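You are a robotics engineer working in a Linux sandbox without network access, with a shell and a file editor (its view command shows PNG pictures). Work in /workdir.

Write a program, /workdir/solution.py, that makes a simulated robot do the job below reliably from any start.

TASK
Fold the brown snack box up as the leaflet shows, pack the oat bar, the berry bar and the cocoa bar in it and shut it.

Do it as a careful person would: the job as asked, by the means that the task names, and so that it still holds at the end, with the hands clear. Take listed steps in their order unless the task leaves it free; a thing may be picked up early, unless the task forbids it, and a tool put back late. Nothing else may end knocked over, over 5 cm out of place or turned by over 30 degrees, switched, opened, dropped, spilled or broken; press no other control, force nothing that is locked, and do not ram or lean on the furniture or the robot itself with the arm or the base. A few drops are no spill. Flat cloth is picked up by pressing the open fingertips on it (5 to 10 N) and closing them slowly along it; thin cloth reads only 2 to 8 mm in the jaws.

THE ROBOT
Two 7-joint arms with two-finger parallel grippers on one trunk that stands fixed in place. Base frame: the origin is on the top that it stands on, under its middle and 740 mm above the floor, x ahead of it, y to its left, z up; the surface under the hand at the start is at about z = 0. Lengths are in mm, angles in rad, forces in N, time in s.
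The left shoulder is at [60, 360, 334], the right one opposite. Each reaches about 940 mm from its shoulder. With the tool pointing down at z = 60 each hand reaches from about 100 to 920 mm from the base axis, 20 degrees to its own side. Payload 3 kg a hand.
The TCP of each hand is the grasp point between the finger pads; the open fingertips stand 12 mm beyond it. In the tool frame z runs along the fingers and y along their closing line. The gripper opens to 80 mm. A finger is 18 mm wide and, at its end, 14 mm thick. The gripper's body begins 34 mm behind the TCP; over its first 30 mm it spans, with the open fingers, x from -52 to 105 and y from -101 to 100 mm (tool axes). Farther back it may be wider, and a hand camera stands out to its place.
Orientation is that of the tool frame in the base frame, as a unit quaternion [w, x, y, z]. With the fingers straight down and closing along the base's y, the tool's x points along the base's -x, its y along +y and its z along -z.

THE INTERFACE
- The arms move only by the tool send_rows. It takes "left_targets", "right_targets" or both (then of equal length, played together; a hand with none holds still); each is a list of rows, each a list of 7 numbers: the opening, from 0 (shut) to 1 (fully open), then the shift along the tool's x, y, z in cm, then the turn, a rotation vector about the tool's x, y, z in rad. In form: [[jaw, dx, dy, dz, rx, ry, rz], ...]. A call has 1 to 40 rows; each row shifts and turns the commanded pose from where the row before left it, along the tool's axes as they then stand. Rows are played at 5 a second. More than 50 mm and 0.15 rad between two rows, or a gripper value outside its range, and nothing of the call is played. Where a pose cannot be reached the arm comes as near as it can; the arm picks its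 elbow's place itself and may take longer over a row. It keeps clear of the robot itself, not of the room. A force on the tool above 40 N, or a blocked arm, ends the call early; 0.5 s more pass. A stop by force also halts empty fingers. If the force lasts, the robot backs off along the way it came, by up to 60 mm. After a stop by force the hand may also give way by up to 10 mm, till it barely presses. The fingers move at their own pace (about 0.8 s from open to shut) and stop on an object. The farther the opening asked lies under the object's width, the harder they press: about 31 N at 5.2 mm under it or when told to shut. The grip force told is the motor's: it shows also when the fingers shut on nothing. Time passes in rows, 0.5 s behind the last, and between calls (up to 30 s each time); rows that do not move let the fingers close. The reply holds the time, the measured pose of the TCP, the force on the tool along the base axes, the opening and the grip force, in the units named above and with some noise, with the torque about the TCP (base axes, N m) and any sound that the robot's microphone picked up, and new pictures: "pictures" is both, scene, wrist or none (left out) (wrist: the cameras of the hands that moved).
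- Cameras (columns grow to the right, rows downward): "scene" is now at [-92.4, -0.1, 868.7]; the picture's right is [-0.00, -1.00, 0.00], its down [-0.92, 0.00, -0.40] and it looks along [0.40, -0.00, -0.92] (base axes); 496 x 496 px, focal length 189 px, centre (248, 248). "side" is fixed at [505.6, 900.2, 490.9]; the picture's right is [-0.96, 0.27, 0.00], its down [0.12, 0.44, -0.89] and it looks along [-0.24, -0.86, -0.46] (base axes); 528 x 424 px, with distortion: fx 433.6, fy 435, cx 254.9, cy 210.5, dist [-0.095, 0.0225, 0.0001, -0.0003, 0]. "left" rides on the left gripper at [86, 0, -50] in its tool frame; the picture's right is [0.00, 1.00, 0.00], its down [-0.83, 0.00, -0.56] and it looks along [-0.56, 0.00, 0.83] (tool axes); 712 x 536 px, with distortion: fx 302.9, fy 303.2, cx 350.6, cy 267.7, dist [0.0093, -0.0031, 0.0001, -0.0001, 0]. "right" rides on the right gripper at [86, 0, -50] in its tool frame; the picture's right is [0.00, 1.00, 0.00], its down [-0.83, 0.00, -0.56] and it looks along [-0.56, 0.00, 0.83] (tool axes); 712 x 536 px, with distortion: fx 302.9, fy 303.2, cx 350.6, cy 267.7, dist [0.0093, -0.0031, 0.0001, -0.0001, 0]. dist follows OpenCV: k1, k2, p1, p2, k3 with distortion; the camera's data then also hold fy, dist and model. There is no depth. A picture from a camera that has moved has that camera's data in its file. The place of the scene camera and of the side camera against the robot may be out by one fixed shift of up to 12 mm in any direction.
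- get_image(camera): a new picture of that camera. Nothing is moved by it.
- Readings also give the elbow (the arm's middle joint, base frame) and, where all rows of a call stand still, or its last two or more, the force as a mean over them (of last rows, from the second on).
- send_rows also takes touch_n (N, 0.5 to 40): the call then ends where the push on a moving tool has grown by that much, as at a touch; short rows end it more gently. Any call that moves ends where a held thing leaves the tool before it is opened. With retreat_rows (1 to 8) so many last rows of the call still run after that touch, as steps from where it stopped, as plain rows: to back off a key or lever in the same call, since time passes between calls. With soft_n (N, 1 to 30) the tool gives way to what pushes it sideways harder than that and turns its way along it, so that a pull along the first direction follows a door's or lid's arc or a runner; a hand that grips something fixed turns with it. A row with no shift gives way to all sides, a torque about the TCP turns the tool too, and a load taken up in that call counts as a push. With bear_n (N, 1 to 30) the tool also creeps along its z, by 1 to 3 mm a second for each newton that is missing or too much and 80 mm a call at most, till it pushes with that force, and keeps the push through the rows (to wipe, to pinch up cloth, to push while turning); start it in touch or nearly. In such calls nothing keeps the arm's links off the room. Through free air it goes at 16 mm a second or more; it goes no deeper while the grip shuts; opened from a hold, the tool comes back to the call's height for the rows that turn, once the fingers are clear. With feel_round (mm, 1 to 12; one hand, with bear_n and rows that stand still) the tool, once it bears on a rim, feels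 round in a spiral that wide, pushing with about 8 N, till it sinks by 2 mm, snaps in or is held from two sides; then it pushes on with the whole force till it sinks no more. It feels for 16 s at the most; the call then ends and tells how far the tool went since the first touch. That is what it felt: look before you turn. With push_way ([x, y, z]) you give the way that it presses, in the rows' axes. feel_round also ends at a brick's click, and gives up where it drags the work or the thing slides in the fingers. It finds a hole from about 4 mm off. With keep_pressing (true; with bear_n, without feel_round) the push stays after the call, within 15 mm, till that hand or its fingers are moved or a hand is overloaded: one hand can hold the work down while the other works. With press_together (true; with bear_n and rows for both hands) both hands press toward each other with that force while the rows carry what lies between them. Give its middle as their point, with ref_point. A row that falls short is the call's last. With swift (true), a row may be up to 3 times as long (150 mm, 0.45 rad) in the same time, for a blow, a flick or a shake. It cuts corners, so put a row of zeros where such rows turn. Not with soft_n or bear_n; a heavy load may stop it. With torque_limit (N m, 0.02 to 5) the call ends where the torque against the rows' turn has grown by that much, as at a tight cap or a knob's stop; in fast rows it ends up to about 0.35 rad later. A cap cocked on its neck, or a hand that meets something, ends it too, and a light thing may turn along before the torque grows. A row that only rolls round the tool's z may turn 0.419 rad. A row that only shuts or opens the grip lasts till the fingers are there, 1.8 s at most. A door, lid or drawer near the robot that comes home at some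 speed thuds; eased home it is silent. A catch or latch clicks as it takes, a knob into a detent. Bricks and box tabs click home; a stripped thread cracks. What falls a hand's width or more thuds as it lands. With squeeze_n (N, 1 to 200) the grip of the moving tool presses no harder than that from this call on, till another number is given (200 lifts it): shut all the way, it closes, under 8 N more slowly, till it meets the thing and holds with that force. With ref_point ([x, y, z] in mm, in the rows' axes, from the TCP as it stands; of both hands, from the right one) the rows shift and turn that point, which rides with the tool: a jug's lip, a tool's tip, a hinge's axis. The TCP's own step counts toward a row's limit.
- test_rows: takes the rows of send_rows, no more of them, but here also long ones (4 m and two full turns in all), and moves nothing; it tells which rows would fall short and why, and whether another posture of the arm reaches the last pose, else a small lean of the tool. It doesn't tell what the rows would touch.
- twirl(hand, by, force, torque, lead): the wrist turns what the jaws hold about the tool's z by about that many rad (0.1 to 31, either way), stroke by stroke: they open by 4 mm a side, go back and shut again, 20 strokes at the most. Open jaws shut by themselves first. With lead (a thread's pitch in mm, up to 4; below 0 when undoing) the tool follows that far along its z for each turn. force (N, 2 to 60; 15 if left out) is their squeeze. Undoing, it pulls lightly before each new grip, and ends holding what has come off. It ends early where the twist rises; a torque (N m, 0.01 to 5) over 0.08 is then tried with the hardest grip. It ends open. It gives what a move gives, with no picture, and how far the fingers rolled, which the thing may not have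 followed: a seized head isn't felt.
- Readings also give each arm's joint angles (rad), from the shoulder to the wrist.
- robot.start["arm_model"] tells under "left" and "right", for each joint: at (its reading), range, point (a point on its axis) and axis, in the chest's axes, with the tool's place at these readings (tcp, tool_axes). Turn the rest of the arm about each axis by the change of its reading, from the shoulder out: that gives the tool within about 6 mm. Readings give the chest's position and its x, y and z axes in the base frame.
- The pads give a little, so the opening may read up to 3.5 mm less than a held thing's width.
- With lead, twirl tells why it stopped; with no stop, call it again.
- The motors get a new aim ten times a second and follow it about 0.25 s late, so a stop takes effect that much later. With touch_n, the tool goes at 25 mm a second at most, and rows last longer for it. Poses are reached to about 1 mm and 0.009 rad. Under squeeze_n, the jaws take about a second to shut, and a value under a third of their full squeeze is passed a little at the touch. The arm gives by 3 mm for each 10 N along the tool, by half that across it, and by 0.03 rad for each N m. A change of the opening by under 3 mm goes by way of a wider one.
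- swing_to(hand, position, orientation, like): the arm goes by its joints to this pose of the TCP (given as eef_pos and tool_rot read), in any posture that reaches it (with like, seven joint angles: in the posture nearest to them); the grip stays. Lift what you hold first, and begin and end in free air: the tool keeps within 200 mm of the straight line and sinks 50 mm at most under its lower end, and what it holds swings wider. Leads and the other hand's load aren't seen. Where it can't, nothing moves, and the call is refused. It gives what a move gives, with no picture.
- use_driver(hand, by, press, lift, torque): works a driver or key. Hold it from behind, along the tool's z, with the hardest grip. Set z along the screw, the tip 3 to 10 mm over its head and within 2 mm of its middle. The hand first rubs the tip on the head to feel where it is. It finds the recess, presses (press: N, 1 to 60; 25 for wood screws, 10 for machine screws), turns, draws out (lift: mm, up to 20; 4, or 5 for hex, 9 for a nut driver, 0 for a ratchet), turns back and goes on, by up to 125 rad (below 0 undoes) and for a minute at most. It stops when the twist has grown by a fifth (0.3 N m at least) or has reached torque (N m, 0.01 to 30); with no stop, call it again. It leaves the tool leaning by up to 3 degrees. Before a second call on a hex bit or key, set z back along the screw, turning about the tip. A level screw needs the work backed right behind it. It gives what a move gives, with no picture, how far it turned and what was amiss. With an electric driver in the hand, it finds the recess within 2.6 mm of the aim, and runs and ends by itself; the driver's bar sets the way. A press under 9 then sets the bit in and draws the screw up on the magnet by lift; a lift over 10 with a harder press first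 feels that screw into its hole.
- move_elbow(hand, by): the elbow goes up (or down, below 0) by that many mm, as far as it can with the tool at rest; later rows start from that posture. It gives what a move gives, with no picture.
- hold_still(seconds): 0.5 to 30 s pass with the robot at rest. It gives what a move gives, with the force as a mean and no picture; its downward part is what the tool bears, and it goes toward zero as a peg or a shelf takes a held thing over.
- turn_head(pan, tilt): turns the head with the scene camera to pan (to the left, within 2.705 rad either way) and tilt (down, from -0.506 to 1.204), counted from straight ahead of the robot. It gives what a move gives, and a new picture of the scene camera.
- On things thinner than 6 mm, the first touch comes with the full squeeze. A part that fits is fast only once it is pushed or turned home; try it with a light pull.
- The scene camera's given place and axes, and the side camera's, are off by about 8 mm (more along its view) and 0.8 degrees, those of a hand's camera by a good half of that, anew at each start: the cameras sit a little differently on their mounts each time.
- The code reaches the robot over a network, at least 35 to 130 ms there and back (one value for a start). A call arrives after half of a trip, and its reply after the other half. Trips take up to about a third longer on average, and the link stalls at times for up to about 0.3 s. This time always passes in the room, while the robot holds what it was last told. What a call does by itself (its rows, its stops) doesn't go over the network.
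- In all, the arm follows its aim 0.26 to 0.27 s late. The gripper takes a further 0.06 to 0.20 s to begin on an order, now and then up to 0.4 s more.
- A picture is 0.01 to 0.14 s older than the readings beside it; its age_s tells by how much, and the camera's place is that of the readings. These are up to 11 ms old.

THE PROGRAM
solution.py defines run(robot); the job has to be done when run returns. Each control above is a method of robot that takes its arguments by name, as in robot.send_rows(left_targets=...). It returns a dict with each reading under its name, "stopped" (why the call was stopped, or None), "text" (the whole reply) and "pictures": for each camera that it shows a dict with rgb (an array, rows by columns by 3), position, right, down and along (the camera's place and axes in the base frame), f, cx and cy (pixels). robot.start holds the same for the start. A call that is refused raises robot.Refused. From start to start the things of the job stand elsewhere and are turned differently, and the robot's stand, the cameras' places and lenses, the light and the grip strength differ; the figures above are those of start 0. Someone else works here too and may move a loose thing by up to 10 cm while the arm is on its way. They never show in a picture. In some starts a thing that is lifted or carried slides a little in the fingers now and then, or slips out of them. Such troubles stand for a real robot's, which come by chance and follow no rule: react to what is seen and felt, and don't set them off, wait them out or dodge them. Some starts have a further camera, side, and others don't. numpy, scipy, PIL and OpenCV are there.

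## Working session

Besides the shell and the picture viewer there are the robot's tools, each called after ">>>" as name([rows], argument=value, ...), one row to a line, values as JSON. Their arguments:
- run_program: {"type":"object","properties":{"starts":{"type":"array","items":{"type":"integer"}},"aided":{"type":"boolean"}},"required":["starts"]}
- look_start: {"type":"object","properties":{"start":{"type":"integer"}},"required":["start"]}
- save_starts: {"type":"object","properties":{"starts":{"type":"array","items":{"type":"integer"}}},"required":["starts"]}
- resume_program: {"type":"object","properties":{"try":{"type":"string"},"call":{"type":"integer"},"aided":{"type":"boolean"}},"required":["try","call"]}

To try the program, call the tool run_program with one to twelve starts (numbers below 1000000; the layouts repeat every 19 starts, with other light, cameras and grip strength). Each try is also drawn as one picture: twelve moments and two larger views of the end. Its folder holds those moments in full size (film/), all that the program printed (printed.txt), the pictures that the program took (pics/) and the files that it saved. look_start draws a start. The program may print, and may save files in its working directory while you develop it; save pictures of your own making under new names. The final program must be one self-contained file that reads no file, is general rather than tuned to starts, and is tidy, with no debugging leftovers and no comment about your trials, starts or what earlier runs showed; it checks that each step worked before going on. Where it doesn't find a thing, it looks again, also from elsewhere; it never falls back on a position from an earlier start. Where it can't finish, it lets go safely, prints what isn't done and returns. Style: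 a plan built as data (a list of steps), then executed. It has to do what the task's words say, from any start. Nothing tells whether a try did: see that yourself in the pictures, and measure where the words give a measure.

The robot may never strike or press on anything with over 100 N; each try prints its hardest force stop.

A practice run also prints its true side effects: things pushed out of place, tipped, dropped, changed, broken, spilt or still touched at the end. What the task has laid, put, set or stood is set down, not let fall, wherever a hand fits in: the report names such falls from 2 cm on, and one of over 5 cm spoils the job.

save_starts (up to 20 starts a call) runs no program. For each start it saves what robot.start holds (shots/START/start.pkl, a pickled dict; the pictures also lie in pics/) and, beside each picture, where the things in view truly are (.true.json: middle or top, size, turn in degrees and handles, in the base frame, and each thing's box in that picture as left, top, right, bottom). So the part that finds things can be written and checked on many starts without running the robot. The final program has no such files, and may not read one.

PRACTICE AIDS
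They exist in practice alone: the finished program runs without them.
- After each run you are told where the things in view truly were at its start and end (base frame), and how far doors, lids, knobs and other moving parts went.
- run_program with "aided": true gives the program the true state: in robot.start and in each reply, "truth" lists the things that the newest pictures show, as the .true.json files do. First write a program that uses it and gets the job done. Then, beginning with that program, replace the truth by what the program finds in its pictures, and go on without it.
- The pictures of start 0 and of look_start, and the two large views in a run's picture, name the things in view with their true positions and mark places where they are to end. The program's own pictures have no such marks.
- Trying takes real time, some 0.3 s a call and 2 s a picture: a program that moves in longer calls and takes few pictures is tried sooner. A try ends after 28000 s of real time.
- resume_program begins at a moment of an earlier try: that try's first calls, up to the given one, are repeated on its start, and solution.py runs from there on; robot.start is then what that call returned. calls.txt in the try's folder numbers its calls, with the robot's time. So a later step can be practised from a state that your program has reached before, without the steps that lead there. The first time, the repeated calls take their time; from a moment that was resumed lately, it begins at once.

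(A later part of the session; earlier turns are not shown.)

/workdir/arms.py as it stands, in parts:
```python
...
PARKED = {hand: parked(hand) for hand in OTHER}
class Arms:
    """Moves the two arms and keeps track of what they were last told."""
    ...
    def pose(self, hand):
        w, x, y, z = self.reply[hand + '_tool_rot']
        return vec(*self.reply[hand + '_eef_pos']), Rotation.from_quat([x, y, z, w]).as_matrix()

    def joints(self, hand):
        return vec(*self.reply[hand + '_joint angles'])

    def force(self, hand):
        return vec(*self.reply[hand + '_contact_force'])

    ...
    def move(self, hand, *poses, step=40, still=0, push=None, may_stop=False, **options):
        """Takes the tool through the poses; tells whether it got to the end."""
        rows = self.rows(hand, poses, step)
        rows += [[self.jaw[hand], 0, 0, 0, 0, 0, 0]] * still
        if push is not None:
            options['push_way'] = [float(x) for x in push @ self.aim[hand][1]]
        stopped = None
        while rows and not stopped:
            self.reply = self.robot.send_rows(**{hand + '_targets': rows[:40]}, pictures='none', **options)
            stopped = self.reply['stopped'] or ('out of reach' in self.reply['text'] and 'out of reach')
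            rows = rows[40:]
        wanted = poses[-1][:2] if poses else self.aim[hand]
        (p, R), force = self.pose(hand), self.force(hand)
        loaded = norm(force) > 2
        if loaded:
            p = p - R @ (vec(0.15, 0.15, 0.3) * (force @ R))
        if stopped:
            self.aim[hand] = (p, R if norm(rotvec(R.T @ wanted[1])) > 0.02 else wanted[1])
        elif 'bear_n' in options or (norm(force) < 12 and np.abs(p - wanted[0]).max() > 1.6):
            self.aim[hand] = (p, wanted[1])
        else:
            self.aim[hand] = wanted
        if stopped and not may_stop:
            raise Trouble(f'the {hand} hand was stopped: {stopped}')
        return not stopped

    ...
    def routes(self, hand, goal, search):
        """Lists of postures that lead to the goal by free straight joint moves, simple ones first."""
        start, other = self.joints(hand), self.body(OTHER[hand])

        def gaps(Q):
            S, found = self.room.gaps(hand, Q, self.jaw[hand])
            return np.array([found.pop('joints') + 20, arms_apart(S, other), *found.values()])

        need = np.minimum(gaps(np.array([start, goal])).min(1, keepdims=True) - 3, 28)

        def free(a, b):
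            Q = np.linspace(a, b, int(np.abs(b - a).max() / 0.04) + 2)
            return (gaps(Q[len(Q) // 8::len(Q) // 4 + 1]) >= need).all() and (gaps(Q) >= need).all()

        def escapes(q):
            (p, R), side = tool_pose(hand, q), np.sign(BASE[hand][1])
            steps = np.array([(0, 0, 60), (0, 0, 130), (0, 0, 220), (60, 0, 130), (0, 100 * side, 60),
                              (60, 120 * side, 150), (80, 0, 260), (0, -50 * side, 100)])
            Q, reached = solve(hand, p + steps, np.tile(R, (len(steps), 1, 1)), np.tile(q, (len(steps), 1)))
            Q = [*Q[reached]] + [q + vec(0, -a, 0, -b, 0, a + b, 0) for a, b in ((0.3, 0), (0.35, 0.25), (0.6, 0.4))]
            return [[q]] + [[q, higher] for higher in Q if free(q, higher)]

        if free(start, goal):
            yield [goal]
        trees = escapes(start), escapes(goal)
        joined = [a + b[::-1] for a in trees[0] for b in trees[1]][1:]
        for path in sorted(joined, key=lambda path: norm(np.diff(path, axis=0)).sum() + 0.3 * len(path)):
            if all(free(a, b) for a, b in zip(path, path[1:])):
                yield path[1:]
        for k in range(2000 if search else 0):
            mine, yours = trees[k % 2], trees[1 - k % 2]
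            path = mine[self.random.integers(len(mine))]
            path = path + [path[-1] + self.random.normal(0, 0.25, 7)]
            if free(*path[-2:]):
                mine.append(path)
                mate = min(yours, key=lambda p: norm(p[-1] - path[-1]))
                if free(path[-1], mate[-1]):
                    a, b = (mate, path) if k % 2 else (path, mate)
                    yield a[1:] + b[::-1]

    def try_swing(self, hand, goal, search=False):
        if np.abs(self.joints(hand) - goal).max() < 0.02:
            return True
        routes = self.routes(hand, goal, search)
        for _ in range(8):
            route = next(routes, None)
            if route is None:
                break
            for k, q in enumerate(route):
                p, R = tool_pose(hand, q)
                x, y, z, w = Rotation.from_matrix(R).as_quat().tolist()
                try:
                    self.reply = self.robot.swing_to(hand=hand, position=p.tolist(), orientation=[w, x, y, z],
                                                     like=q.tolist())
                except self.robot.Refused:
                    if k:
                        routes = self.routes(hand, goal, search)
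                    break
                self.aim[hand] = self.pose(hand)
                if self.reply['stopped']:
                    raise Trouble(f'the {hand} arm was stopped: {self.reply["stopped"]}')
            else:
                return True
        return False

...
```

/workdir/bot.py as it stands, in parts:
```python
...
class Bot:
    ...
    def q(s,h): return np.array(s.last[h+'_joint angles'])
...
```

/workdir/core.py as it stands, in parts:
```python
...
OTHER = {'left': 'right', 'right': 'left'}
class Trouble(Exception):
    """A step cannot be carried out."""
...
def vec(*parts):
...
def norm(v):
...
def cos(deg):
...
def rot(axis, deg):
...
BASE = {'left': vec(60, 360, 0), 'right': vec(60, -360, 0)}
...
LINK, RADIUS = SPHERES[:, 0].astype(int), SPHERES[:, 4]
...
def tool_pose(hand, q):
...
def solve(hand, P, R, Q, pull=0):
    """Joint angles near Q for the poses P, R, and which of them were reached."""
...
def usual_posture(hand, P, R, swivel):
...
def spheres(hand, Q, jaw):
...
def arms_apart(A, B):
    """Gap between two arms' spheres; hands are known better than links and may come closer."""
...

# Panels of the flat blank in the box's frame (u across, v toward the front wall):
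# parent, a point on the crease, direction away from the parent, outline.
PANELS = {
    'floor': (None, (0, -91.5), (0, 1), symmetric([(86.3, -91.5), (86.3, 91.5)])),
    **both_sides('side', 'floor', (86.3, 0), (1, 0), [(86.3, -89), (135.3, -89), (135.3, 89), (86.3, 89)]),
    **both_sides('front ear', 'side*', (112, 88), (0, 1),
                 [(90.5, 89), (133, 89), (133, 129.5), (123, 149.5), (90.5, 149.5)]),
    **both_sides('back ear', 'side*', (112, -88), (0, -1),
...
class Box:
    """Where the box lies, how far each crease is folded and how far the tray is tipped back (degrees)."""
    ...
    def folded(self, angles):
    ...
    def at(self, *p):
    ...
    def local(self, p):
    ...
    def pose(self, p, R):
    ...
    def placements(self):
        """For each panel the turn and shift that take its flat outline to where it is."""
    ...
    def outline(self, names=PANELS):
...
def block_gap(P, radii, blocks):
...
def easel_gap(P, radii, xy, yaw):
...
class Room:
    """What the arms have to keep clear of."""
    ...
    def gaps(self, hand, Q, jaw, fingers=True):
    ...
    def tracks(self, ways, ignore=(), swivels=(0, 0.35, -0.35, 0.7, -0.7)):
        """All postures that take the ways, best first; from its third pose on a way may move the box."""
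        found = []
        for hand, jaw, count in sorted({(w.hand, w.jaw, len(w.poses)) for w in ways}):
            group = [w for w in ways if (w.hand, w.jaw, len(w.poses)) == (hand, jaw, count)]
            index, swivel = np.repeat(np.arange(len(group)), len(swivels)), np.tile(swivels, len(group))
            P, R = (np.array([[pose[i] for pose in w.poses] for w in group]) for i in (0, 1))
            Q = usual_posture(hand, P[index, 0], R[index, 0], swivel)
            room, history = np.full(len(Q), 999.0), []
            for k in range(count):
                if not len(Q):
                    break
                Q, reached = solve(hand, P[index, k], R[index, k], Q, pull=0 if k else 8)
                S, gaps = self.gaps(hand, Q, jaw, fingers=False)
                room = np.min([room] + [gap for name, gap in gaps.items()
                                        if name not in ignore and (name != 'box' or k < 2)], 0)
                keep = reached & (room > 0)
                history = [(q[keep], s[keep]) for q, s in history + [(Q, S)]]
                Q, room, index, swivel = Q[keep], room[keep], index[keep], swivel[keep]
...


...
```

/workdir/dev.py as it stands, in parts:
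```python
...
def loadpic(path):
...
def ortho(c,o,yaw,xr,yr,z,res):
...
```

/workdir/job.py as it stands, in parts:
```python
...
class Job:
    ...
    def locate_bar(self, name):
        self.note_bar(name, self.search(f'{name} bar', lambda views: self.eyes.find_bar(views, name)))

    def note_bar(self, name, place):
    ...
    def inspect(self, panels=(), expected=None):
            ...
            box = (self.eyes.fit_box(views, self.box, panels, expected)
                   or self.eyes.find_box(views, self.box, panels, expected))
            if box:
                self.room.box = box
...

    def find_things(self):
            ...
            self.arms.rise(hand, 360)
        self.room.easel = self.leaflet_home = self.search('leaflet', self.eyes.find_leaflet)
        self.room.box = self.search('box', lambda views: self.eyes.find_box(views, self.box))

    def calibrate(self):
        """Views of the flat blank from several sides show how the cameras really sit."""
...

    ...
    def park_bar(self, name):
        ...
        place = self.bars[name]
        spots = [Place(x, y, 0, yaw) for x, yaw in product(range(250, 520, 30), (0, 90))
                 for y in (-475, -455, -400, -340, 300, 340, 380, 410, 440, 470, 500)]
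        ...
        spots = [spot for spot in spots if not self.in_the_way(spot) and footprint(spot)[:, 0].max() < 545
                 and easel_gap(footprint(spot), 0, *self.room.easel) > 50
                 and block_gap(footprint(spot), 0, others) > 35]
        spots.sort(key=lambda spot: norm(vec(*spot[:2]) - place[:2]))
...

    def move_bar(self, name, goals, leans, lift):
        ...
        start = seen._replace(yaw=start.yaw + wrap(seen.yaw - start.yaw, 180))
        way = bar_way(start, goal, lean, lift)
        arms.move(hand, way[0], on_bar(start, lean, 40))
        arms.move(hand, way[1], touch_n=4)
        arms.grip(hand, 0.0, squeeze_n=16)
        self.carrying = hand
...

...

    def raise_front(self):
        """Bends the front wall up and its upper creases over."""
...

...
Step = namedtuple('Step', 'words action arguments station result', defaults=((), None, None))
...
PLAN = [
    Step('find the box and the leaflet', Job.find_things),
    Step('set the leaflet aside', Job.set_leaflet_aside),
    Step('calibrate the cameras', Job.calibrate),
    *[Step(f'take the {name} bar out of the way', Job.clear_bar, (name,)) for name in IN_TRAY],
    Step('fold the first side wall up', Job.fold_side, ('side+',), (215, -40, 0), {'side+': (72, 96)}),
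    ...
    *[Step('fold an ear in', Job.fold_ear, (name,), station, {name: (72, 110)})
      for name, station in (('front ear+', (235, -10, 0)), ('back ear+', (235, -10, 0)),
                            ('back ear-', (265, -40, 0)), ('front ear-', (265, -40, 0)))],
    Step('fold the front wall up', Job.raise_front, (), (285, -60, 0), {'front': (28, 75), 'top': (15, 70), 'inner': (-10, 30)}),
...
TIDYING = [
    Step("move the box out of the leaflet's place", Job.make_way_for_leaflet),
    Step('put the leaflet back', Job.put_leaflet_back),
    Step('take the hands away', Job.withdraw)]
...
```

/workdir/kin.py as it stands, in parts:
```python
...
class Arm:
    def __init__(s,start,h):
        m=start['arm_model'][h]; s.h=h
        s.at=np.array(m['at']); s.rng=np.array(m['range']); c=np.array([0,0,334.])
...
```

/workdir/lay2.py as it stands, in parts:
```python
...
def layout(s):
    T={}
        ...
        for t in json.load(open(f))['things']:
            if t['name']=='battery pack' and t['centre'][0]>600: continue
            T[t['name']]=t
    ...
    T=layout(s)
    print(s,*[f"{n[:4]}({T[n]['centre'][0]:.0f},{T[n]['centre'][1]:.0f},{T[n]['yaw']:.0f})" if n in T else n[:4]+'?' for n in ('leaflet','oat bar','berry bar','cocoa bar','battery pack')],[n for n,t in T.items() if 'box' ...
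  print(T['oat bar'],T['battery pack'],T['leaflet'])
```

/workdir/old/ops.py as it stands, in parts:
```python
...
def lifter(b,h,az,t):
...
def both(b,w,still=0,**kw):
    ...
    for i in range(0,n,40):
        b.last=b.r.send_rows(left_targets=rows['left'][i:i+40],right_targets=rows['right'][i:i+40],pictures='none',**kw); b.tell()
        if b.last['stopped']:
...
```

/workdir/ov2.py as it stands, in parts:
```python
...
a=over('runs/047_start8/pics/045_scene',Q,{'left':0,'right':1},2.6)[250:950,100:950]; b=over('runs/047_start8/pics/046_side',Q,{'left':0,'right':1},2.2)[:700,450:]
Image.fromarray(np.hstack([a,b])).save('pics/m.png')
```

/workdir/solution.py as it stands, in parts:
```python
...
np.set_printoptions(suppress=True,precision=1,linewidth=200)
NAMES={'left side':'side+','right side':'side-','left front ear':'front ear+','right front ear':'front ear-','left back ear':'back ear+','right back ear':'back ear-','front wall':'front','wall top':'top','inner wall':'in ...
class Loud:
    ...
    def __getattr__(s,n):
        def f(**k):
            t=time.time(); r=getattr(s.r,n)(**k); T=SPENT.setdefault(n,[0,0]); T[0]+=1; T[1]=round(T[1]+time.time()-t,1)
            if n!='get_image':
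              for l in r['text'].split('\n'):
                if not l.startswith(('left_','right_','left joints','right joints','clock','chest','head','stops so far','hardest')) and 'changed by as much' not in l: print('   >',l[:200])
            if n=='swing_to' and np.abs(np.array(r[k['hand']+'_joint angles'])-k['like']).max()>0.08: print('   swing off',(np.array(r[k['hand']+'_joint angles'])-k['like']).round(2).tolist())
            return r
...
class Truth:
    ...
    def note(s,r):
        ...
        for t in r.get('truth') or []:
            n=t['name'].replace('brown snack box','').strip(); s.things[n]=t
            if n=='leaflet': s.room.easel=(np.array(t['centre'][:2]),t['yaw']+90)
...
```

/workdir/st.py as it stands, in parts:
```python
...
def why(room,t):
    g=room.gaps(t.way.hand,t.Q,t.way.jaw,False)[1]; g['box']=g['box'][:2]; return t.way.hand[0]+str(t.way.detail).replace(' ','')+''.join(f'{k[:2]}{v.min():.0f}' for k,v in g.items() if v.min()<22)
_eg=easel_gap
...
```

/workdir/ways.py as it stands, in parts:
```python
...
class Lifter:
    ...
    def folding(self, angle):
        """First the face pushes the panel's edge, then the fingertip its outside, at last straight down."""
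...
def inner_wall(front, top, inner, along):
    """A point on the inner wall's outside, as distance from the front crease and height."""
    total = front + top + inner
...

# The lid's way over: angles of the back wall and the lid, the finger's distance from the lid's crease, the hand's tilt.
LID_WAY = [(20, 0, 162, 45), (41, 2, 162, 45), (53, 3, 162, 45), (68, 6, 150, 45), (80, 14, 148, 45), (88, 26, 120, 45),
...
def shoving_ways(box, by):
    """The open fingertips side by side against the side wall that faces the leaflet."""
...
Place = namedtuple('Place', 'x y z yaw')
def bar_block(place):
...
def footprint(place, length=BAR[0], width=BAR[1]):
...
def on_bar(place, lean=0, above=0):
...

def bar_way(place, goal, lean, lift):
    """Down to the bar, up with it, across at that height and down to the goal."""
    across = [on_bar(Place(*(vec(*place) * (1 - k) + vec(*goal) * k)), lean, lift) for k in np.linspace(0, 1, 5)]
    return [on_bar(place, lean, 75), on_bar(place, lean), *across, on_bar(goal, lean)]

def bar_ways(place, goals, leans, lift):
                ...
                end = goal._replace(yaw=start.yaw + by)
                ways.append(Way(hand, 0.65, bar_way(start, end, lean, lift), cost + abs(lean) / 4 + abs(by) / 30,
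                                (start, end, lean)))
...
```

```bash
cd /workdir && cat > dbg.py <<'E'

import time,pickle,os,functools
np.set_printoptions(suppress=True,precision=1,linewidth=200)
NAMES={'left side':'side+','right side':'side-','left front ear':'front ear+','right front ear':'front ear-','left back ear':'back ear+','right back ear':'back ear-','front wall':'front','wall top':'top','inner wall':'inner','back wall':'back','lid':'lid','lid flap':'flap','left lid wing':'wing+','right lid wing':'wing-'}
LOG=open('log.txt','w'); REC=open('looks.pkl','wb'); T0=time.time(); STATE={'n':0,'clock':0,'step':'','truth':None}
def log(*a): print(f"{STATE['n']:4d} {STATE['clock']:6.1f}",*a,file=LOG,flush=True)
def short(b): return f"({b.xy[0]:.1f},{b.xy[1]:.1f},{b.yaw:.1f}) "+' '.join(f"{n.replace('front ear','fe').replace('back ear','be')}={a:.0f}" for n,a in b.angles.items() if abs(a)>1.5)
class Truth:
    def __init__(s): s.box=Box(); s.easel=None; s.bars={}; s.things={}; s.seen=set()
    def note(s,truth):
        piv=[]; box=s.box=s.box.folded({}); tilt=0; s.seen=set()
        for t in truth or []:
            n=t['name'].replace('brown snack box','').strip(); s.seen.add(NAMES.get(n,n))
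            if n=='leaflet': s.easel=(np.array(t['centre'][:2]),t['yaw']+90)
            if n=='': box.yaw=(t['yaw']+360)%360-180; tilt=t['tilt']; box.angles['floor']=tilt; box.xy=np.array(t['centre'][:2])+91.5*(1-cos(tilt))*box.R[:2,1]; piv.append((vec(0,0,0),t['centre']))
            if n in NAMES: box.angles[NAMES[n]]=t['now']
            if n.endswith(' bar'): s.bars[n[:-4]]=(Place(*t['centre'][:2],max(0,t['foot_top_z'][0]),t['yaw']),t['tilt'])
            if n=='battery pack' and t['centre'][0]<600: s.things[n]=(rot(Z,t['yaw']),vec(*t['centre']),vec(*t['size'])/2)
        if piv and tilt<1:
            T=Box(angles=box.angles).placements()
            for t in truth:
                n=NAMES.get(t['name'].replace('brown snack box','').strip())
                if n in ('side+','side-','front','back','lid','flap','top','inner') and (n in ('side+','side-','front','back') or abs(t['pivot'][2])<3):
                    R,o=T[n]; piv.append((o+R@vec(*PANELS[n][1],1.5),t['pivot']))
            if len(piv)>3:
                a=np.array([p[0][:2] for p in piv]); b=np.array([p[1][:2] for p in piv]); za=(a-a.mean(0))@[1,1j]; zb=(b-b.mean(0))@[1,1j]
                yaw=np.degrees(np.angle((zb*za.conj()).sum()))
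                if abs(yaw-box.yaw)<0.7: box.yaw=yaw; box.xy=b.mean(0)-rot(Z,yaw)[:2,:2]@a.mean(0)
TRUTH=Truth()
def plain(x):
    if isinstance(x,Box): return {'xy':x.xy,'yaw':x.yaw,'angles':dict(x.angles)}
    if isinstance(x,Place): return tuple(x)
    return x
class Loud:
    def __init__(s,r): s.r=r; s.start=r.start; s.Refused=r.Refused; s.job=None; s.shots=0; TRUTH.note(r.start.get('truth'))
    def __getattr__(s,n):
        def f(**k):
            STATE['n']+=1
            try: r=getattr(s.r,n)(**k)
            except s.r.Refused as e: log('  REFUSED',n,str(e)[:200]); raise
            STATE['clock']=r.get('clock',STATE['clock'])
            if n=='get_image':
                TRUTH.note(r.get('truth')); p=dict(r['pictures'][k['camera']]); p['rgb']=cv2.imencode('.png',p['rgb'])[1]; s.shots+=1
                r['pictures'][k['camera']]['id']=s.shots
                pickle.dump(('shot',s.shots,k['camera'],p,{a:b for a,b in {**s.job.arms.reply,**r}.items() if a not in('pictures','text','arm_model')}),REC); REC.flush()
                return r
            h=k.get('hand') or ('left' if 'left_targets' in k else 'right' if 'right_targets' in k else None)
            extra=[l[:220] for l in r['text'].split('\n') if l.strip() and not l.startswith(('left_','right_','left joints','right joints','clock','chest','head','stops so far','hardest')) and 'changed by as much' not in l]
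            if h:
                b=s.job.box; log('    ',n[:5],h[0],b.local(vec(*r[h+'_eef_pos'])),'F',vec(*r[h+'_contact_force'])@b.R,'w',r[h+'_width'],*[f'{a}={v}' for a,v in k.items() if a in('bear_n','touch_n','squeeze_n')],*extra)
            if n=='swing_to' and np.abs(np.array(r[h+'_joint angles'])-k['like']).max()>0.15: log('     swing off',(np.array(r[h+'_joint angles'])-k['like']).round(2).tolist())
            return r
        return f
def why(room,t):
    g=room.gaps(t.way.hand,t.Q,t.way.jaw,False)[1]; g['box']=g['box'][:2]
    return t.way.hand[0]+str(np.round(np.hstack([np.ravel(d) for d in (t.way.detail if isinstance(t.way.detail,tuple) else [t.way.detail or 0])])).astype(int).tolist()).replace(' ','')+''.join(f' {k[:2]}{v.min():.0f}' for k,v in g.items() if v.min()<22)
class TrueEyes:
    def __init__(s,arms): s.arms=arms
    def take(s,*cams):
        out=[]
        for c in cams:
            r=s.arms.robot.get_image(camera=c); out.append({'id':r['pictures'][c].get('id'),'camera':c,'seen':set(TRUTH.seen)})
        return out
    def has(s,views,n): return any(n in v['seen'] for v in views)
    def find_leaflet(s,views): return TRUTH.easel if s.has(views,'leaflet') else None
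    def fit_box(s,views,box,panels=(),expected=None): return TRUTH.box.folded({}) if views else None
    find_box=fit_box
    def calibrate(s,views,box): return True
    def find_bar(s,views,name): return TRUTH.bars[name][0] if s.has(views,name+' bar') else None
    def bare(s,views,P): return block_gap(P,0,TRUTH.things.values())>5 and -520<P[:,1].min() and P[:,1].max()<540
def recorded(E):
    for name in ('find_leaflet','fit_box','find_box','calibrate','find_bar'):
        def wrapped(s,views,*a,_f=getattr(E,name),_n=name):
            t=time.time(); out=_f(s,views,*a); ids=[v['id'] if isinstance(v,dict) else v.picture.get('id') for v in views]
            pickle.dump(('call',_n,ids,[plain(x) for x in a],plain(out),{'box':plain(TRUTH.box),'easel':TRUTH.easel,'bars':{n:(tuple(p),t) for n,(p,t) in TRUTH.bars.items()}},STATE['step'],STATE['n']),REC); REC.flush()
            log('  ',_n,ids,a[0] if _n=='find_bar' else '',short(out) if isinstance(out,Box) else np.array(out) if isinstance(out,Place) else out,f'{time.time()-t:.1f}s')
            if E is not TrueEyes and TRUTH.easel:
                log('     true',short(TRUTH.box) if 'box' in _n else TRUTH.bars.get(a[0]) if _n=='find_bar' else TRUTH.easel)
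            return out
        setattr(E,name,wrapped)
    return E
def watch():
    begin,carry_out=Arms.begin,Job.carry_out
    def b(s,t): log('   begin',round(t.room),why(s.room,t)); return begin(s,t)
    Arms.begin=b
    init=Trouble.__init__
    def ti(s,m): log('!! TROUBLE',m); print(f"   ! {STATE['n']} {STATE['step']}: {m[:110]}"); init(s,m)
    Trouble.__init__=ti
    def c(s,step):
        k=(PLAN+TIDYING).index(step); STATE['step']=f"{k} {step.action.__name__}{''.join(' '+str(a) for a in step.arguments[:1])}"
        pickle.dump({'box':plain(s.box),'true':plain(TRUTH.box),'easel':s.room.easel,'home':s.leaflet_home,'bars':{n:tuple(p) for n,p in s.bars.items()},'offsets':getattr(s.eyes,'offsets',None),'n':STATE['n'],'clock':STATE['clock']},open(f'state{k}.pkl','wb'))
        log('== STEP',STATE['step'],f'real {time.time()-T0:.0f} cpu {time.process_time():.0f}'); return carry_out(s,step)
    Job.carry_out=c
def dev_run(robot,eyes=None,first=0,last=99,state=None):
    global Eyes
    Eyes=recorded(eyes or TrueEyes); watch(); loud=Loud(robot); job=loud.job=Job(loud)
    if state:
        s=pickle.load(open(state,'rb')); job.room.box=Box(**s['box']); TRUTH.box=Box(**s['true']); job.room.easel=s['easel']; job.leaflet_home=s['home']; STATE['n']=s['n']
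        for n,p in s['bars'].items(): job.note_bar(n,Place(*p))
        if s['offsets'] is not None: job.eyes.offsets=s['offsets']
    for k,step in enumerate(PLAN+TIDYING):
        if first<=k<=last:
            reason=job.carry_out(step)
            if reason: print('FAILED',k,step.words,reason); break
    log('== END'); print('end',STATE['n'],round(STATE['clock']),'s; real',round(time.time()-T0),'cpu',round(time.process_time()),short(job.box))
    return job
E
cat > mk.sh <<'E'
cat core.py arms.py ways.py $EYES job.py dbg.py > solution.py; cat >> solution.py
E
cat > dry.py <<'E'
import sys,os,pickle
from lay2 import layout
S=int(sys.argv[1]); L=layout(S); start=pickle.load(open(f'shots/{S}/start.pkl','rb'))
src=''.join(open(f).read() for f in('core.py','arms.py','ways.py','job.py','dbg.py'))
os.makedirs(f'/tmp/dry{S}',exist_ok=True); os.chdir(f'/tmp/dry{S}'); exec(src)
TRUTH.note(list(L.values()))
class Fake:
    class Refused(Exception): pass
    def __init__(s): s.start=dict(start); s.q={h:vec(*start[h+'_joint angles']) for h in OTHER}; s.w={h:80 for h in OTHER}; s.t=0; s.start=s.reply()
    def reply(s):
        r={'stopped':None,'text':'','clock':s.t}
        for h in OTHER:
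            p,R=tool_pose(h,s.q[h]); x,y,z,w=Rotation.from_matrix(R).as_quat()
            r.update({h+'_eef_pos':p,h+'_tool_rot':[w,x,y,z],h+'_joint angles':s.q[h],h+'_contact_force':[0,0,0],h+'_width':s.w[h]})
        return r
    def swing_to(s,hand,position,orientation,like): s.t+=1+np.abs(s.q[hand]-like).max(); s.q[hand]=vec(*like); return s.reply()
    def hold_still(s,seconds): s.t+=seconds; return s.reply()
    def send_rows(s,left_targets=None,right_targets=None,**k):
        h='left' if left_targets else 'right'; p,R=tool_pose(h,s.q[h]); worst={}
        for row in left_targets or right_targets:
            assert 0<=row[0]<=1 and norm(row[1:4])<=5 and norm(row[4:])<=.15,row
            p=p+R@vec(*row[1:4])*10; R=R@Rotation.from_rotvec(row[4:]).as_matrix(); s.w[h]=row[0]*80; s.t+=.2
            Q,ok=solve(h,p[None],R[None],s.q[h][None]); s.q[h]=Q[0]
            P,g=JOB[0].room.gaps(h,Q,row[0],False); g['apart']=arms_apart(P,spheres(OTHER[h],s.q[OTHER[h]][None],s.w[OTHER[h]]/80)[0])
            g['battery']=block_gap(P,RADIUS,TRUTH.things.values())
            for n,v in g.items():
                if v[0]<3 and n not in('box','table','ahead') and not(n=='easel' and 'leaf' in STATE['step']): worst[n]=round(min(worst.get(n,9),v[0]))
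        if worst: print('   tight',STATE['step'],h,worst)
        if k.get('squeeze_n')==16 or JOB[0].carrying: s.w[h]=35
        s.t+=.6; return s.reply()
JOB=[]
_init=Job.__init__
def init(s,r): _init(s,r); JOB.append(s)
Job.__init__=init
TrueEyes.take=lambda s,*c:[{'id':0,'camera':x,'seen':{'leaflet','oat bar','berry bar','cocoa bar'}} for x in c]
_fit=TrueEyes.fit_box
NOM={'side+':81,'side-':81,'front':88,'top':85,'inner':94,'back':32,'flap':59,'wing+':91,'wing-':91,'lid':92}
def fit(s,views,box,panels=(),expected=None):
    if 'calib' in STATE['step'] or 'find' in STATE['step']: return TRUTH.box
    if expected:
        a={n:NOM.get(n,86) for n in expected}
        if 'raise_front' in STATE['step']: a={'front':48,'top':38,'inner':2}
        if 'shut' in STATE['step']: a['back']=88
        box=box.folded(a)
    g=block_gap(box.outline(),0,TRUTH.things.values())
    if g<10: print('   battery',STATE['step'],g)
    return box
TrueEyes.fit_box=TrueEyes.find_box=fit
Job.catch=lambda s,hand,lifter,push: (s.arms.move(hand,lifter.pose(lifter.edge.length+4,3),lifter.folding(45)),lifter.edge.length-2)[1]
_note=Job.note_bar
def note(s,n,p):
    if 'pack' in STATE['step'] and abs(s.box.local(vec(*p[:3]))[1])<3 and n=='berry': p=Place(*s.box.at(0,-25,3),p.yaw)
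    TRUTH.bars[n]=(p,0); _note(s,n,p)
Job.note_bar=note
_ml=Job.move_leaflet
def ml(s,goal):
    fl=s.eyes.find_leaflet; n=[0]
    def f(v):
        n[0]+=1
        if n[0]==2:
            TRUTH.easel=goal; B=[b for b in [*TRUTH.things.values(),*[bar_block(p) for p,_ in TRUTH.bars.values()]]]
            P=np.array([c+R@(h*vec(a,b,-1)) for R,c,h in B for a in(-1,0,1) for b in(-1,0,1)]); g=easel_gap(P,0,*goal)
            if g<10: print('   leaflet near things',g)
        return fl(v)
    s.eyes.find_leaflet=f; _ml(s,goal); s.eyes.find_leaflet=fl
Job.move_leaflet=ml
print('=====',S); dev_run(Fake(),last=int(sys.argv[2]) if len(sys.argv)>2 else 99)
E
time python3 dry.py 8; grep -v "  send_\|  swing\|fit_box\|find_" /tmp/dry8/log.txt | cut -c1-150 | head -120
```

```text
===== 8
   tight 7 fold_side side- right {'joints': -1}
   tight 15 fold_on_lid flap left {'itself': -2}
   ! 362 19 pack berry: the berry bar is hard to reach
   ! 376 19 pack berry: the berry bar is hard to reach
   ! 390 19 pack berry: the berry bar is hard to reach
   ! 404 19 pack berry: the berry bar is hard to reach
FAILED 19 pack the berry bar the berry bar is hard to reach
end 406 658 s; real 100 cpu 101 (316.0,33.0,0.0) side+=81 side-=81 fe+=86 fe-=86 be+=86 be-=86 front=88 top=85 inner=94 back=32 flap=59 wing+=91 wing-=91
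   4    5.4 == STEP 1 set_leaflet_aside real 0 cpu 1
   4    5.4    begin 142 l[1] ah4 ea2
  13   20.2 == STEP 2 calibrate real 0 cpu 2
  13   20.2    begin 34 l[0]
  15   23.5    begin 49 l[0]
  17   26.8    begin 126 l[0]
  18   28.6    begin 41 l[0]
  20   33.7    begin 53 r[0]
  21   37.6    begin 7 r[0] jo7
  22   39.2    begin 39 r[0]
  23   43.6    begin 33 r[0]
  25   46.8    calibrate [0, 0, 0, 0, 0, 0, 0, 0, 0, 0, 0]  True 0.0s
  25   46.8 == STEP 3 clear_bar oat real 2 cpu 3
  25   46.8 == STEP 4 clear_bar berry real 2 cpu 3
  25   46.8 == STEP 5 clear_bar cocoa real 2 cpu 3
  25   46.8 == STEP 6 fold_side side+ real 2 cpu 3
  25   46.8    begin 37 l[0,-40,0,0]
  30   55.6    begin 40 l[0]
  31   57.2    begin 27 r[-35,1]
  34   62.5    begin 21 l[-60,0,0,-15] ma21
  51   98.0    begin 83 l[0]
  52   99.4 == STEP 7 fold_side side- real 11 cpu 12
  52   99.4    begin 28 r[89,0,-90]
  61  115.2    begin 27 l[-65,0]
  65  122.8    begin 25 r[60,60,0,0]
  79  152.8    begin 115 l[0]
  81  155.5 == STEP 8 fold_ear front ear+ real 15 cpu 16
  81  155.5    begin 28 l[89,0,90]
  88  167.7    begin 28 l[210,0]
  90  171.5    begin 36 r[50,-115,0,-20]
 102  190.8    begin 70 l[0]
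 104  193.4 == STEP 9 fold_ear back ear+ real 23 cpu 24
 104  193.4    begin 28 r[180,0]
 106  196.2    begin 24 l[20,115,0,-20]
 118  215.8    begin 118 r[0]
 120  218.6 == STEP 10 fold_ear back ear- real 32 cpu 33
 120  218.6    begin 11 l[-89,-50,90] ma11
 128  228.0    begin 33 l[0,-12]
 130  230.8    begin 29 r[50,-210,180,-20]
 143  250.7    begin 56 r[0]
 144  252.6 == STEP 11 fold_ear front ear- real 39 cpu 40
 144  252.6    begin 22 l[90,12] bo22
 146  257.4    begin 25 r[20,-115,90,-20]
 158  276.7    begin 106 l[0]
 160  280.0 == STEP 12 raise_front real 46 cpu 47
 160  280.0    begin 28 l[-89,-50,90]
 167  287.3    begin 23 l[-12,0]
 169  289.8    begin 21 r[0,-58,-90,0] jo21 bo11
 182  312.0    begin 160 l[0]
 184  314.6 == STEP 13 roll_over real 47 cpu 48
 184  314.6    begin 28 l[25,180]
 186  317.5    begin 24 r[20,-118,90,-20]
 207  346.2    begin 131 l[0]
 209  348.9 == STEP 14 raise_back real 49 cpu 50
 209  348.9    begin 28 l[-89,0,90]
 216  357.0    begin 22 l[0,0] bo22
 225  381.9    begin 86 l[0]
 227  384.9 == STEP 15 fold_on_lid flap real 51 cpu 52
 227  384.9    begin 18 l[-89,0,90] jo18
 234  395.0    begin 51 l[-15,-180,90,0]
 242  408.5    begin 27 r[30,0]
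 252  424.9    begin 132 l[0]
 254  428.8 == STEP 16 fold_on_lid wing+ real 54 cpu 55
 254  428.8    begin 26 l[89,-50,90]
 262  438.0    begin 31 l[-55,-225,0,-15] bo10
 269  448.2    begin 29 r[-270,1]
 278  473.6    begin 98 l[0]
 281  479.0 == STEP 17 fold_on_lid wing- real 58 cpu 59
 281  479.0    begin 19 l[89,-50,90] ea19
 288  487.1    begin 18 l[30,-245,180,-30] bo3 ea18
 295  496.6    begin 27 r[210,1]
 327  555.1    begin 89 l[0]
 328  556.6 == STEP 18 pack oat real 79 cpu 80
 328  556.6    begin 28 r[-89,-50,90]
 337  574.9    begin 42 l[523,417,0,156,316,-29,3,180,0]
 348  589.9    begin 99 l[0]
 350  592.5 == STEP 19 pack berry real 81 cpu 82
 351  594.5    begin 14 l[302,453,0,119,310,440,0,180,-30] jo14
 362  606.7 !! TROUBLE the berry bar is hard to reach
 362  606.7    begin 104 l[0]
 365  611.4    begin 42 l[310,440,0,180,310,440,0,180,-30]
 376  622.7 !! TROUBLE the berry bar is hard to reach
 376  622.7    begin 104 l[0]
 379  627.4    begin 42 l[310,440,0,180,310,440,0,180,-30]
 390  638.8 !! TROUBLE the berry bar is hard to reach
 390  638.8    begin 104 l[0]
 393  643.5    begin 42 l[310,440,0,180,310,440,0,180,-30]
 404  654.8 !! TROUBLE the berry bar is hard to reach
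 404  654.8    begin 104 l[0]
 406  657.5 == END
real	1m40.820s
user	1m39.550s
sys	0m1.280s
```

```bash
cd /workdir && python3 - <<'E'
s=open('core.py').read()
s=s.replace("""                S, gaps = self.gaps(hand, Q, jaw, fingers=False)
""","""                S, gaps = self.gaps(hand, Q, jaw, fingers=False)
                wrist = P[index, k] - 207 * R[index, k, :, 2] - BASE[hand]
                gaps['cramped'] = np.maximum(norm(wrist[:, :2]) - 245, wrist[:, 2] - 470)
""")
open('core.py','w').write(s)
s=open('arms.py').read()
s=s.replace("""        need = np.minimum(gaps(np.array([start, goal])).min(1, keepdims=True) - 3, 28)
""","""        at_ends = gaps(np.array([start, goal])).min(1, keepdims=True)
        need = np.minimum(np.minimum(at_ends - 3, 0.65 * at_ends), 26)
""")
s=s.replace("""        if free(start, goal):
            yield [goal]""","""        def shortened(path):
            k = next(k for k in range(len(path) - 1, 0, -1) if k == 1 or free(path[0], path[k]))
            return [path[k]] + (shortened(path[k:]) if k < len(path) - 1 else [])

        if free(start, goal):
            yield [goal]""")
s=s.replace("yield a[1:] + b[::-1]","yield shortened(a + b[::-1])")
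open('arms.py','w').write(s)
s=open('ways.py').read()
s=s.replace('''def bar_way(place, goal, lean, lift):
    """Down to the bar, up with it, across at that height and down to the goal."""
    across = [on_bar(Place(*(vec(*place) * (1 - k) + vec(*goal) * k)), lean, lift) for k in np.linspace(0, 1, 5)]
''','''def bar_way(hand, place, goal, lean, lift):
    """Down to the bar, up with it, across in a bow round the arm's base and down to the goal."""
    across = [on_bar(Place(*(vec(*place) * (1 - k) + vec(*goal) * k)), lean, lift) for k in np.linspace(0, 1, 6)]
    for p, _ in across[1:-1]:
        away = (p - BASE[hand]) * (1, 1, 0)
        p += away * max(0, 305 / norm(away) - 1)
''').replace("bar_way(start, end, lean, lift)","bar_way(hand, start, end, lean, lift)")
open('ways.py','w').write(s)
s=open('job.py').read()
s=s.replace("bar_way(start, goal, lean, lift)","bar_way(hand, start, goal, lean, lift)")
s=s.replace("""                 and easel_gap(footprint(spot), 0, *self.room.easel) > 50
""","""                 and min(norm(vec(*spot[:3]) - base) for base in BASE.values()) > 305
                 and easel_gap(footprint(spot), 0, *self.room.easel) > 50
""")
s=s.replace("for x, yaw in product(range(250, 520, 30), (0, 90))","for x, yaw in product(range(190, 520, 30), (0, 90))")
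open('job.py','w').write(s)
s=open('dry.py').read()
s=s.replace("print('=====',S);","""if len(sys.argv)>3:
    def skip(s,*a): s.room.box=Box((316,33),0,{**{n:NOM.get(n,86) for n in PANELS},'floor':0,'lid':0})
    PLAN[7:18]=[Step('skip',skip)]
print('=====',S);""")
open('dry.py','w').write(s)
E
export OMP_NUM_THREADS=1 OPENBLAS_NUM_THREADS=1; time (seq 0 18 | xargs -P2 -I{} sh -c 'python3 dry.py {} 99 skip > /tmp/dry_{}.txt 2>&1'); for i in $(seq 0 18); do cut -c1-110 /tmp/dry_$i.txt | grep -v "^end"; grep "^end" /tmp/dry_$i.txt | cut -c1-60; done
```

```text
Still running in the background as job /tmp/bash_jobs.1000/7c957b6b7cf7 (pid 7757).
```

```bash
cd /workdir; for i in $(seq 0 18); do [ -f /tmp/dry_$i.txt ] && (cut -c1-110 /tmp/dry_$i.txt | grep -v "^end"; grep "^end" /tmp/dry_$i.txt | cut -c1-40); done; ps aux | grep dry.py | head -4; nproc
```

```text
===== 0
   ! 37 3 clear_bar oat: no free place for the oat bar
   ! 54 3 clear_bar oat: no free place for the oat bar
   ! 71 3 clear_bar oat: no free place for the oat bar
   ! 88 3 clear_bar oat: no free place for the oat bar
FAILED 3 take the oat bar out of the way no free place for the oat bar
end 88 159 s; real 25 cpu 26 (191.0,-192
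===== 1
   ! 80 8 pack oat: no free place for the oat bar
   ! 98 8 pack oat: no free place for the oat bar
   ! 116 8 pack oat: no free place for the oat bar
   ! 134 8 pack oat: no free place for the oat bar
FAILED 8 pack the oat bar no free place for the oat bar
end 135 255 s; real 68 cpu 68 (316.0,33.
===== 2
   ! 53 5 clear_bar cocoa: no free place for the cocoa bar
   ! 70 5 clear_bar cocoa: no free place for the cocoa bar
   ! 87 5 clear_bar cocoa: no free place for the cocoa bar
   ! 104 5 clear_bar cocoa: no free place for the cocoa bar
FAILED 5 take the cocoa bar out of the way no free place for the cocoa bar
end 104 178 s; real 31 cpu 31 (191.0,-16
===== 3
   ! 73 8 pack oat: the oat bar is hard to reach
   ! 87 8 pack oat: the oat bar is hard to reach
   ! 101 8 pack oat: the oat bar is hard to reach
   ! 115 8 pack oat: the oat bar is hard to reach
FAILED 8 pack the oat bar the oat bar is hard to reach
end 117 184 s; real 37 cpu 37 (316.0,33.
===== 4
   ! 68 8 pack oat: no free place for the oat bar
   ! 86 8 pack oat: no free place for the oat bar
   ! 104 8 pack oat: no free place for the oat bar
   ! 122 8 pack oat: no free place for the oat bar
FAILED 8 pack the oat bar no free place for the oat bar
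end 123 227 s; real 92 cpu 86 (316.0,33.
===== 5
   tight 0 find_things right {'wall': -48}
   ! 123 10 pack cocoa: no free place for the cocoa bar
   ! 141 10 pack cocoa: no free place for the cocoa bar
   ! 159 10 pack cocoa: no free place for the cocoa bar
   ! 177 10 pack cocoa: no free place for the cocoa bar
FAILED 10 pack the cocoa bar no free place for the cocoa bar
end 178 310 s; real 242 cpu 227 (316.0,3
===== 6
   tight 0 find_things right {'wall': -117}
   ! 86 8 pack oat: the oat bar is hard to reach
   battery 8 pack oat 9.258435669758292
   ! 101 8 pack oat: the oat bar is hard to reach
   battery 8 pack oat 9.258435669758292
   ! 115 8 pack oat: the oat bar is hard to reach
   battery 8 pack oat 9.258435669758292
   ! 129 8 pack oat: the oat bar is hard to reach
   battery 8 pack oat 9.258435669758292
FAILED 8 pack the oat bar the oat bar is hard to reach
end 131 206 s; real 51 cpu 50 (316.0,33.
===== 7
   ! 124 10 pack cocoa: no free place for the cocoa bar
   ! 142 10 pack cocoa: no free place for the cocoa bar
   ! 160 10 pack cocoa: no free place for the cocoa bar
   ! 178 10 pack cocoa: no free place for the cocoa bar
FAILED 10 pack the cocoa bar no free place for the cocoa bar
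end 179 307 s; real 240 cpu 223 (316.0,3
===== 8
   ! 76 9 pack berry: the berry bar is hard to reach
   ! 91 9 pack berry: the berry bar is hard to reach
   ! 105 9 pack berry: the berry bar is hard to reach
   ! 119 9 pack berry: the berry bar is hard to reach
FAILED 9 pack the berry bar the berry bar is hard to reach
end 121 189 s; real 41 cpu 40 (316.0,33.
===== 9
   ! 39 4 clear_bar berry: no free place for the berry bar
   ! 56 4 clear_bar berry: no free place for the berry bar
   ! 73 4 clear_bar berry: no free place for the berry bar
   ! 90 4 clear_bar berry: no free place for the berry bar
FAILED 4 take the berry bar out of the way no free place for the berry bar
end 90 161 s; real 72 cpu 68 (209.8,-82.
===== 10
   ! 87 8 pack oat: the oat bar is hard to reach
   ! 102 8 pack oat: the oat bar is hard to reach
   ! 116 8 pack oat: the oat bar is hard to reach
   ! 130 8 pack oat: the oat bar is hard to reach
FAILED 8 pack the oat bar the oat bar is hard to reach
end 132 204 s; real 56 cpu 52 (316.0,33.
===== 11
   ! 87 9 pack berry: the berry bar is hard to reach
   ! 144 12 make_way_for_leaflet: the box stays in the leaflet's place
   ! 144 12 make_way_for_leaflet: the box stays in the leaflet's place
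   ! 144 12 make_way_for_leaflet: the box stays in the leaflet's place
   ! 144 12 make_way_for_leaflet: the box stays in the leaflet's place
FAILED 12 move the box out of the leaflet's place the box stays in the leaflet's place
end 144 249 s; real 33 cpu 33 (316.0,33.
===== 12
   ! 71 8 pack oat: the oat bar is hard to reach
   ! 86 8 pack oat: the oat bar is hard to reach
   ! 100 8 pack oat: the oat bar is hard to reach
   ! 114 8 pack oat: the oat bar is hard to reach
FAILED 8 pack the oat bar the oat bar is hard to reach
end 116 178 s; real 39 cpu 37 (316.0,33.
===== 13
   ! 72 8 pack oat: the oat bar is hard to reach
   ! 86 8 pack oat: the oat bar is hard to reach
   ! 100 8 pack oat: the oat bar is hard to reach
   ! 114 8 pack oat: the oat bar is hard to reach
FAILED 8 pack the oat bar the oat bar is hard to reach
end 116 176 s; real 44 cpu 42 (316.0,33.
agent     7762  0.0  0.0   3660  2364 ?        S    01:14   0:00 xargs -P2 -I{} sh -c python3 dry.py {} 99 skip > /tmp/dry_{}.txt 2>&1
agent     7793  0.0  0.1   5260  4196 ?        S    01:23   0:00 sh -c python3 dry.py 14 99 skip > /tmp/dry_14.txt 2>&1
agent     7796  0.0  0.1   5260  4188 ?        S    01:23   0:00 sh -c python3 dry.py 15 99 skip > /tmp/dry_15.txt 2>&1
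2
```

```bash
cd /workdir; kill -- -$(cat /tmp/bash_jobs.1000/7c957b6b7cf7/pid); cat > o19.py <<'E'
from dev import *
tiles=[]
for s in range(19):
    c=loadpic(f'shots/{s}/pics/000_scene')
    im=ortho(c,(0,0),0,(-200,800),(-1000,900),0,5)[::-1,::-1].copy()
    for y in range(-800,801,100): cv2.line(im,(int((900-y)/5),0),(int((900-y)/5),6 if y%500 else 14),(255,255,0),1); cv2.line(im,(int((900-y)/5),194),(int((900-y)/5),200),(255,255,0),1)
    cv2.line(im,(int((900+555)/5),0),(int((900+555)/5),200),(255,0,0),1)
    cv2.putText(im,str(s),(5,30),0,0.7,(255,255,0),2); tiles.append(im)
tiles.append(tiles[0]*0)
Image.fromarray(np.vstack([np.hstack(tiles[k:k+4]) for k in range(0,20,4)])).save('pics/m.png')
E
python3 o19.py
```

```text
(no output)
```

View /workdir/pics/m.png

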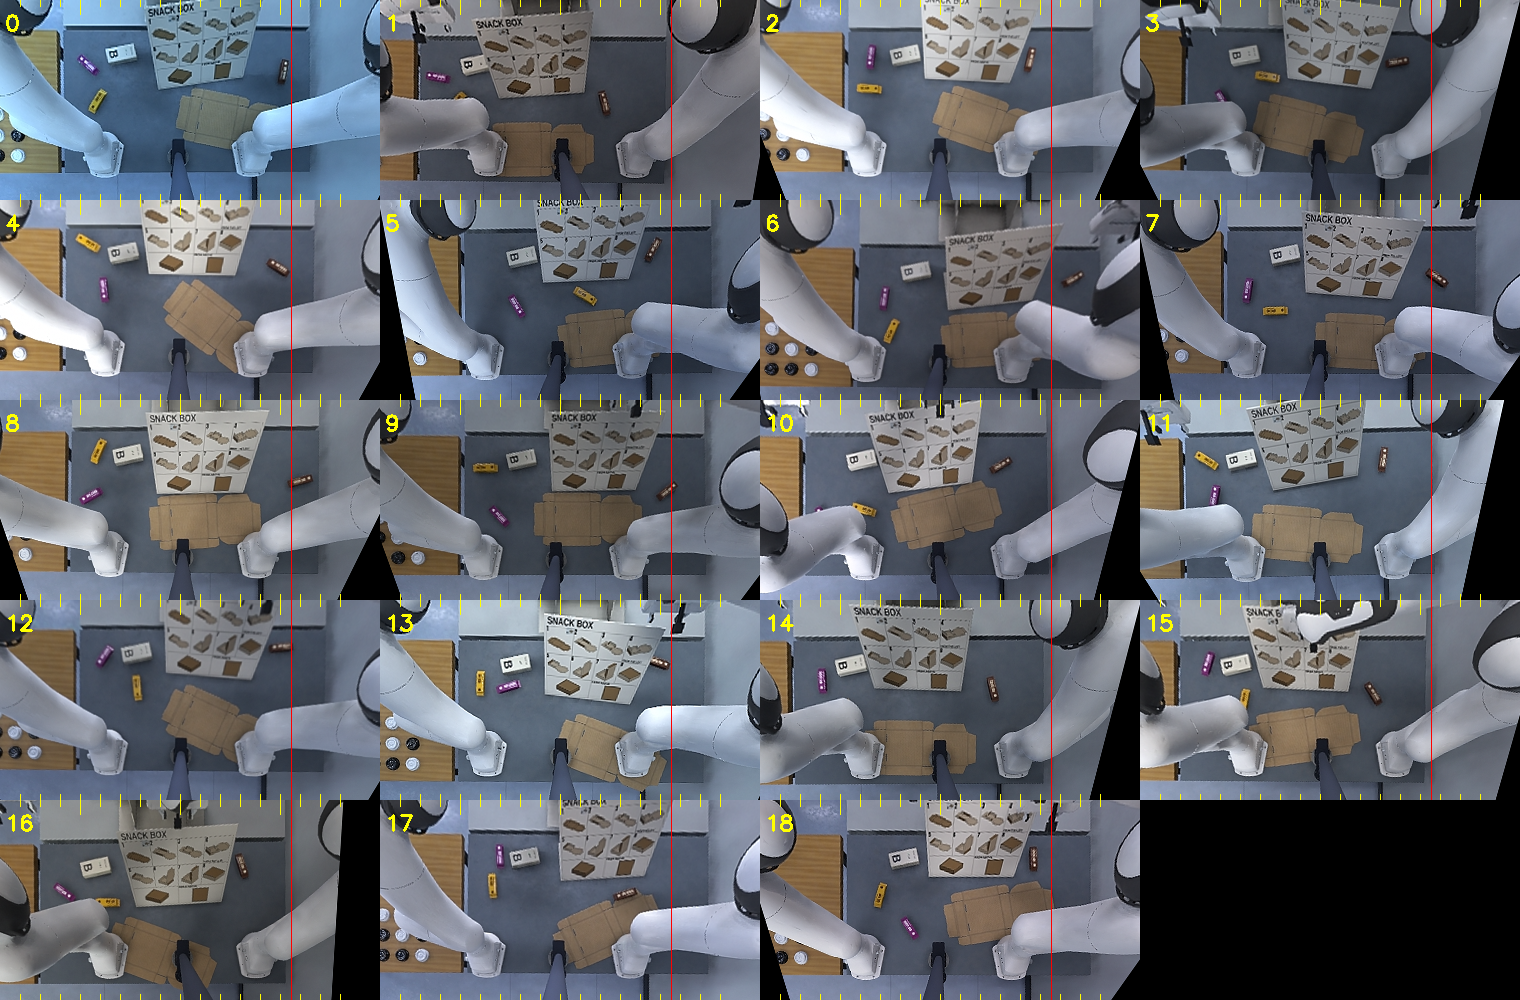

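```bash
cd /workdir; cat > bt.py <<'E'
import sys
from lay2 import layout
exec(''.join(open(f).read() for f in('core.py','arms.py','ways.py')))
room=Room(); 
def diag(ways):
    out=[]
    for w in ways:
        P,R=(np.array([p[i] for p in w.poses]) for i in(0,1)); Q=usual_posture(w.hand,P[:1],R[:1],0); m={}
        for k in range(len(P)):
            Q,ok=solve(w.hand,P[k:k+1],R[k:k+1],Q,pull=0 if k else 8); S,g=room.gaps(w.hand,Q,w.jaw,False); g['reach']=ok*99.-50
            o=OTHER[w.hand]; g['apart']=arms_apart(S,spheres(o,PARKED[o][None],1)[0])
            for n,v in g.items():
                if v[0]<6 and v[0]<m.get(n,(9,0))[0]: m[n]=(round(v[0]),k)
        out.append((min([v[0] for v in m.values()]+[9]),w.hand[0],round(w.detail[0].yaw),round(w.detail[1].yaw),m))
    return sorted(out,key=lambda o:-o[0])[:3]
room.box=Box((316,33),0,{**dict.fromkeys(PANELS,88),'floor':0,'lid':0,'back':32,'flap':60})
for s,n in [(8,None),(3,'oat'),(1,'oat'),(4,'oat'),(5,'cocoa'),(7,'cocoa'),(12,'cocoa')]:
    L=layout(s); room.easel=(vec(512,L['leaflet']['centre'][1]),0); room.wall=L['battery pack']['centre'][1]-975
    p=Place(340,500,0,0) if n is None else Place(*L[n+' bar']['centre'][:2],0,L[n+' bar']['yaw'])
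    g=Place(316,33+(38 if n=='cocoa' else -62),3,0)
    print(s,n,p); [print('   ',d) for d in diag(bar_ways(p,[(g,0)],(0,),200 if n=='cocoa' else 65))]
L=layout(11); room.easel=(vec(512,29),0); room.box=Box((316,33),0,{**dict.fromkeys(PANELS,88),'floor':0})
for by in (70,160):
  print([(t.way.hand,round(t.room)) for t in room.tracks(shoving_ways(room.box,by),('box',))][:3], [(t.way.hand,round(t.room)) for t in room.tracks(shoving_ways(room.box,by),('box','easel'))][:3])
E
python3 bt.py
```

```text
8 None Place(x=340, y=500, z=0, yaw=0)
    (5, 'l', 0, 0, {'joints': (5, 3)})
    (5, 'l', 180, 180, {'joints': (5, 3)})
    (-50, 'r', 0, 0, {'reach': (-50, 0), 'apart': (-25, 0)})
3 oat Place(x=401.0, y=259.0, z=0, yaw=-98.0)
    (9, 'l', -98, -180, {})
    (9, 'r', -98, -180, {})
    (9, 'r', -98, 0, {})
1 oat Place(x=264.0, y=520.0, z=0, yaw=140.0)
    (-23, 'l', 140, 180, {'joints': (-23, 0)})
    (-50, 'r', 140, 180, {'reach': (-50, 0), 'apart': (-32, 0)})
    (-50, 'r', 320, 360, {'reach': (-50, 0), 'apart': (-32, 0)})
4 oat Place(x=551.0, y=444.0, z=0, yaw=60.0)
    (-11, 'l', 60, 0, {'ahead': (-11, 1)})
    (-11, 'l', 60, 180, {'ahead': (-11, 1)})
    (-11, 'l', 240, 180, {'ahead': (-11, 1)})
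5 cocoa Place(x=534.0, y=-467.0, z=0, yaw=150.0)
    (9, 'r', 150, 180, {})
    (2, 'r', 330, 360, {'ahead': (2, 1)})
    (-52, 'l', 150, 180, {'easel': (-49, 1), 'reach': (-50, 0), 'apart': (-52, 2)})
7 cocoa Place(x=393.0, y=-564.0, z=0, yaw=-126.0)
    (9, 'r', -126, -180, {})
    (9, 'r', -126, 0, {})
    (9, 'r', 54, 180, {})
12 cocoa Place(x=535.0, y=-484.0, z=0, yaw=95.0)
    (-5, 'r', 275, 180, {'ahead': (-5, 1)})
    (-13, 'r', 95, 180, {'ahead': (-5, 1), 'easel': (-13, 3)})
    (-13, 'r', 275, 360, {'ahead': (-5, 1), 'easel': (-13, 3)})
[] [('left', 70), ('left', 70), ('right', 70)]
[] [('left', 59), ('left', 59), ('right', 70)]
```

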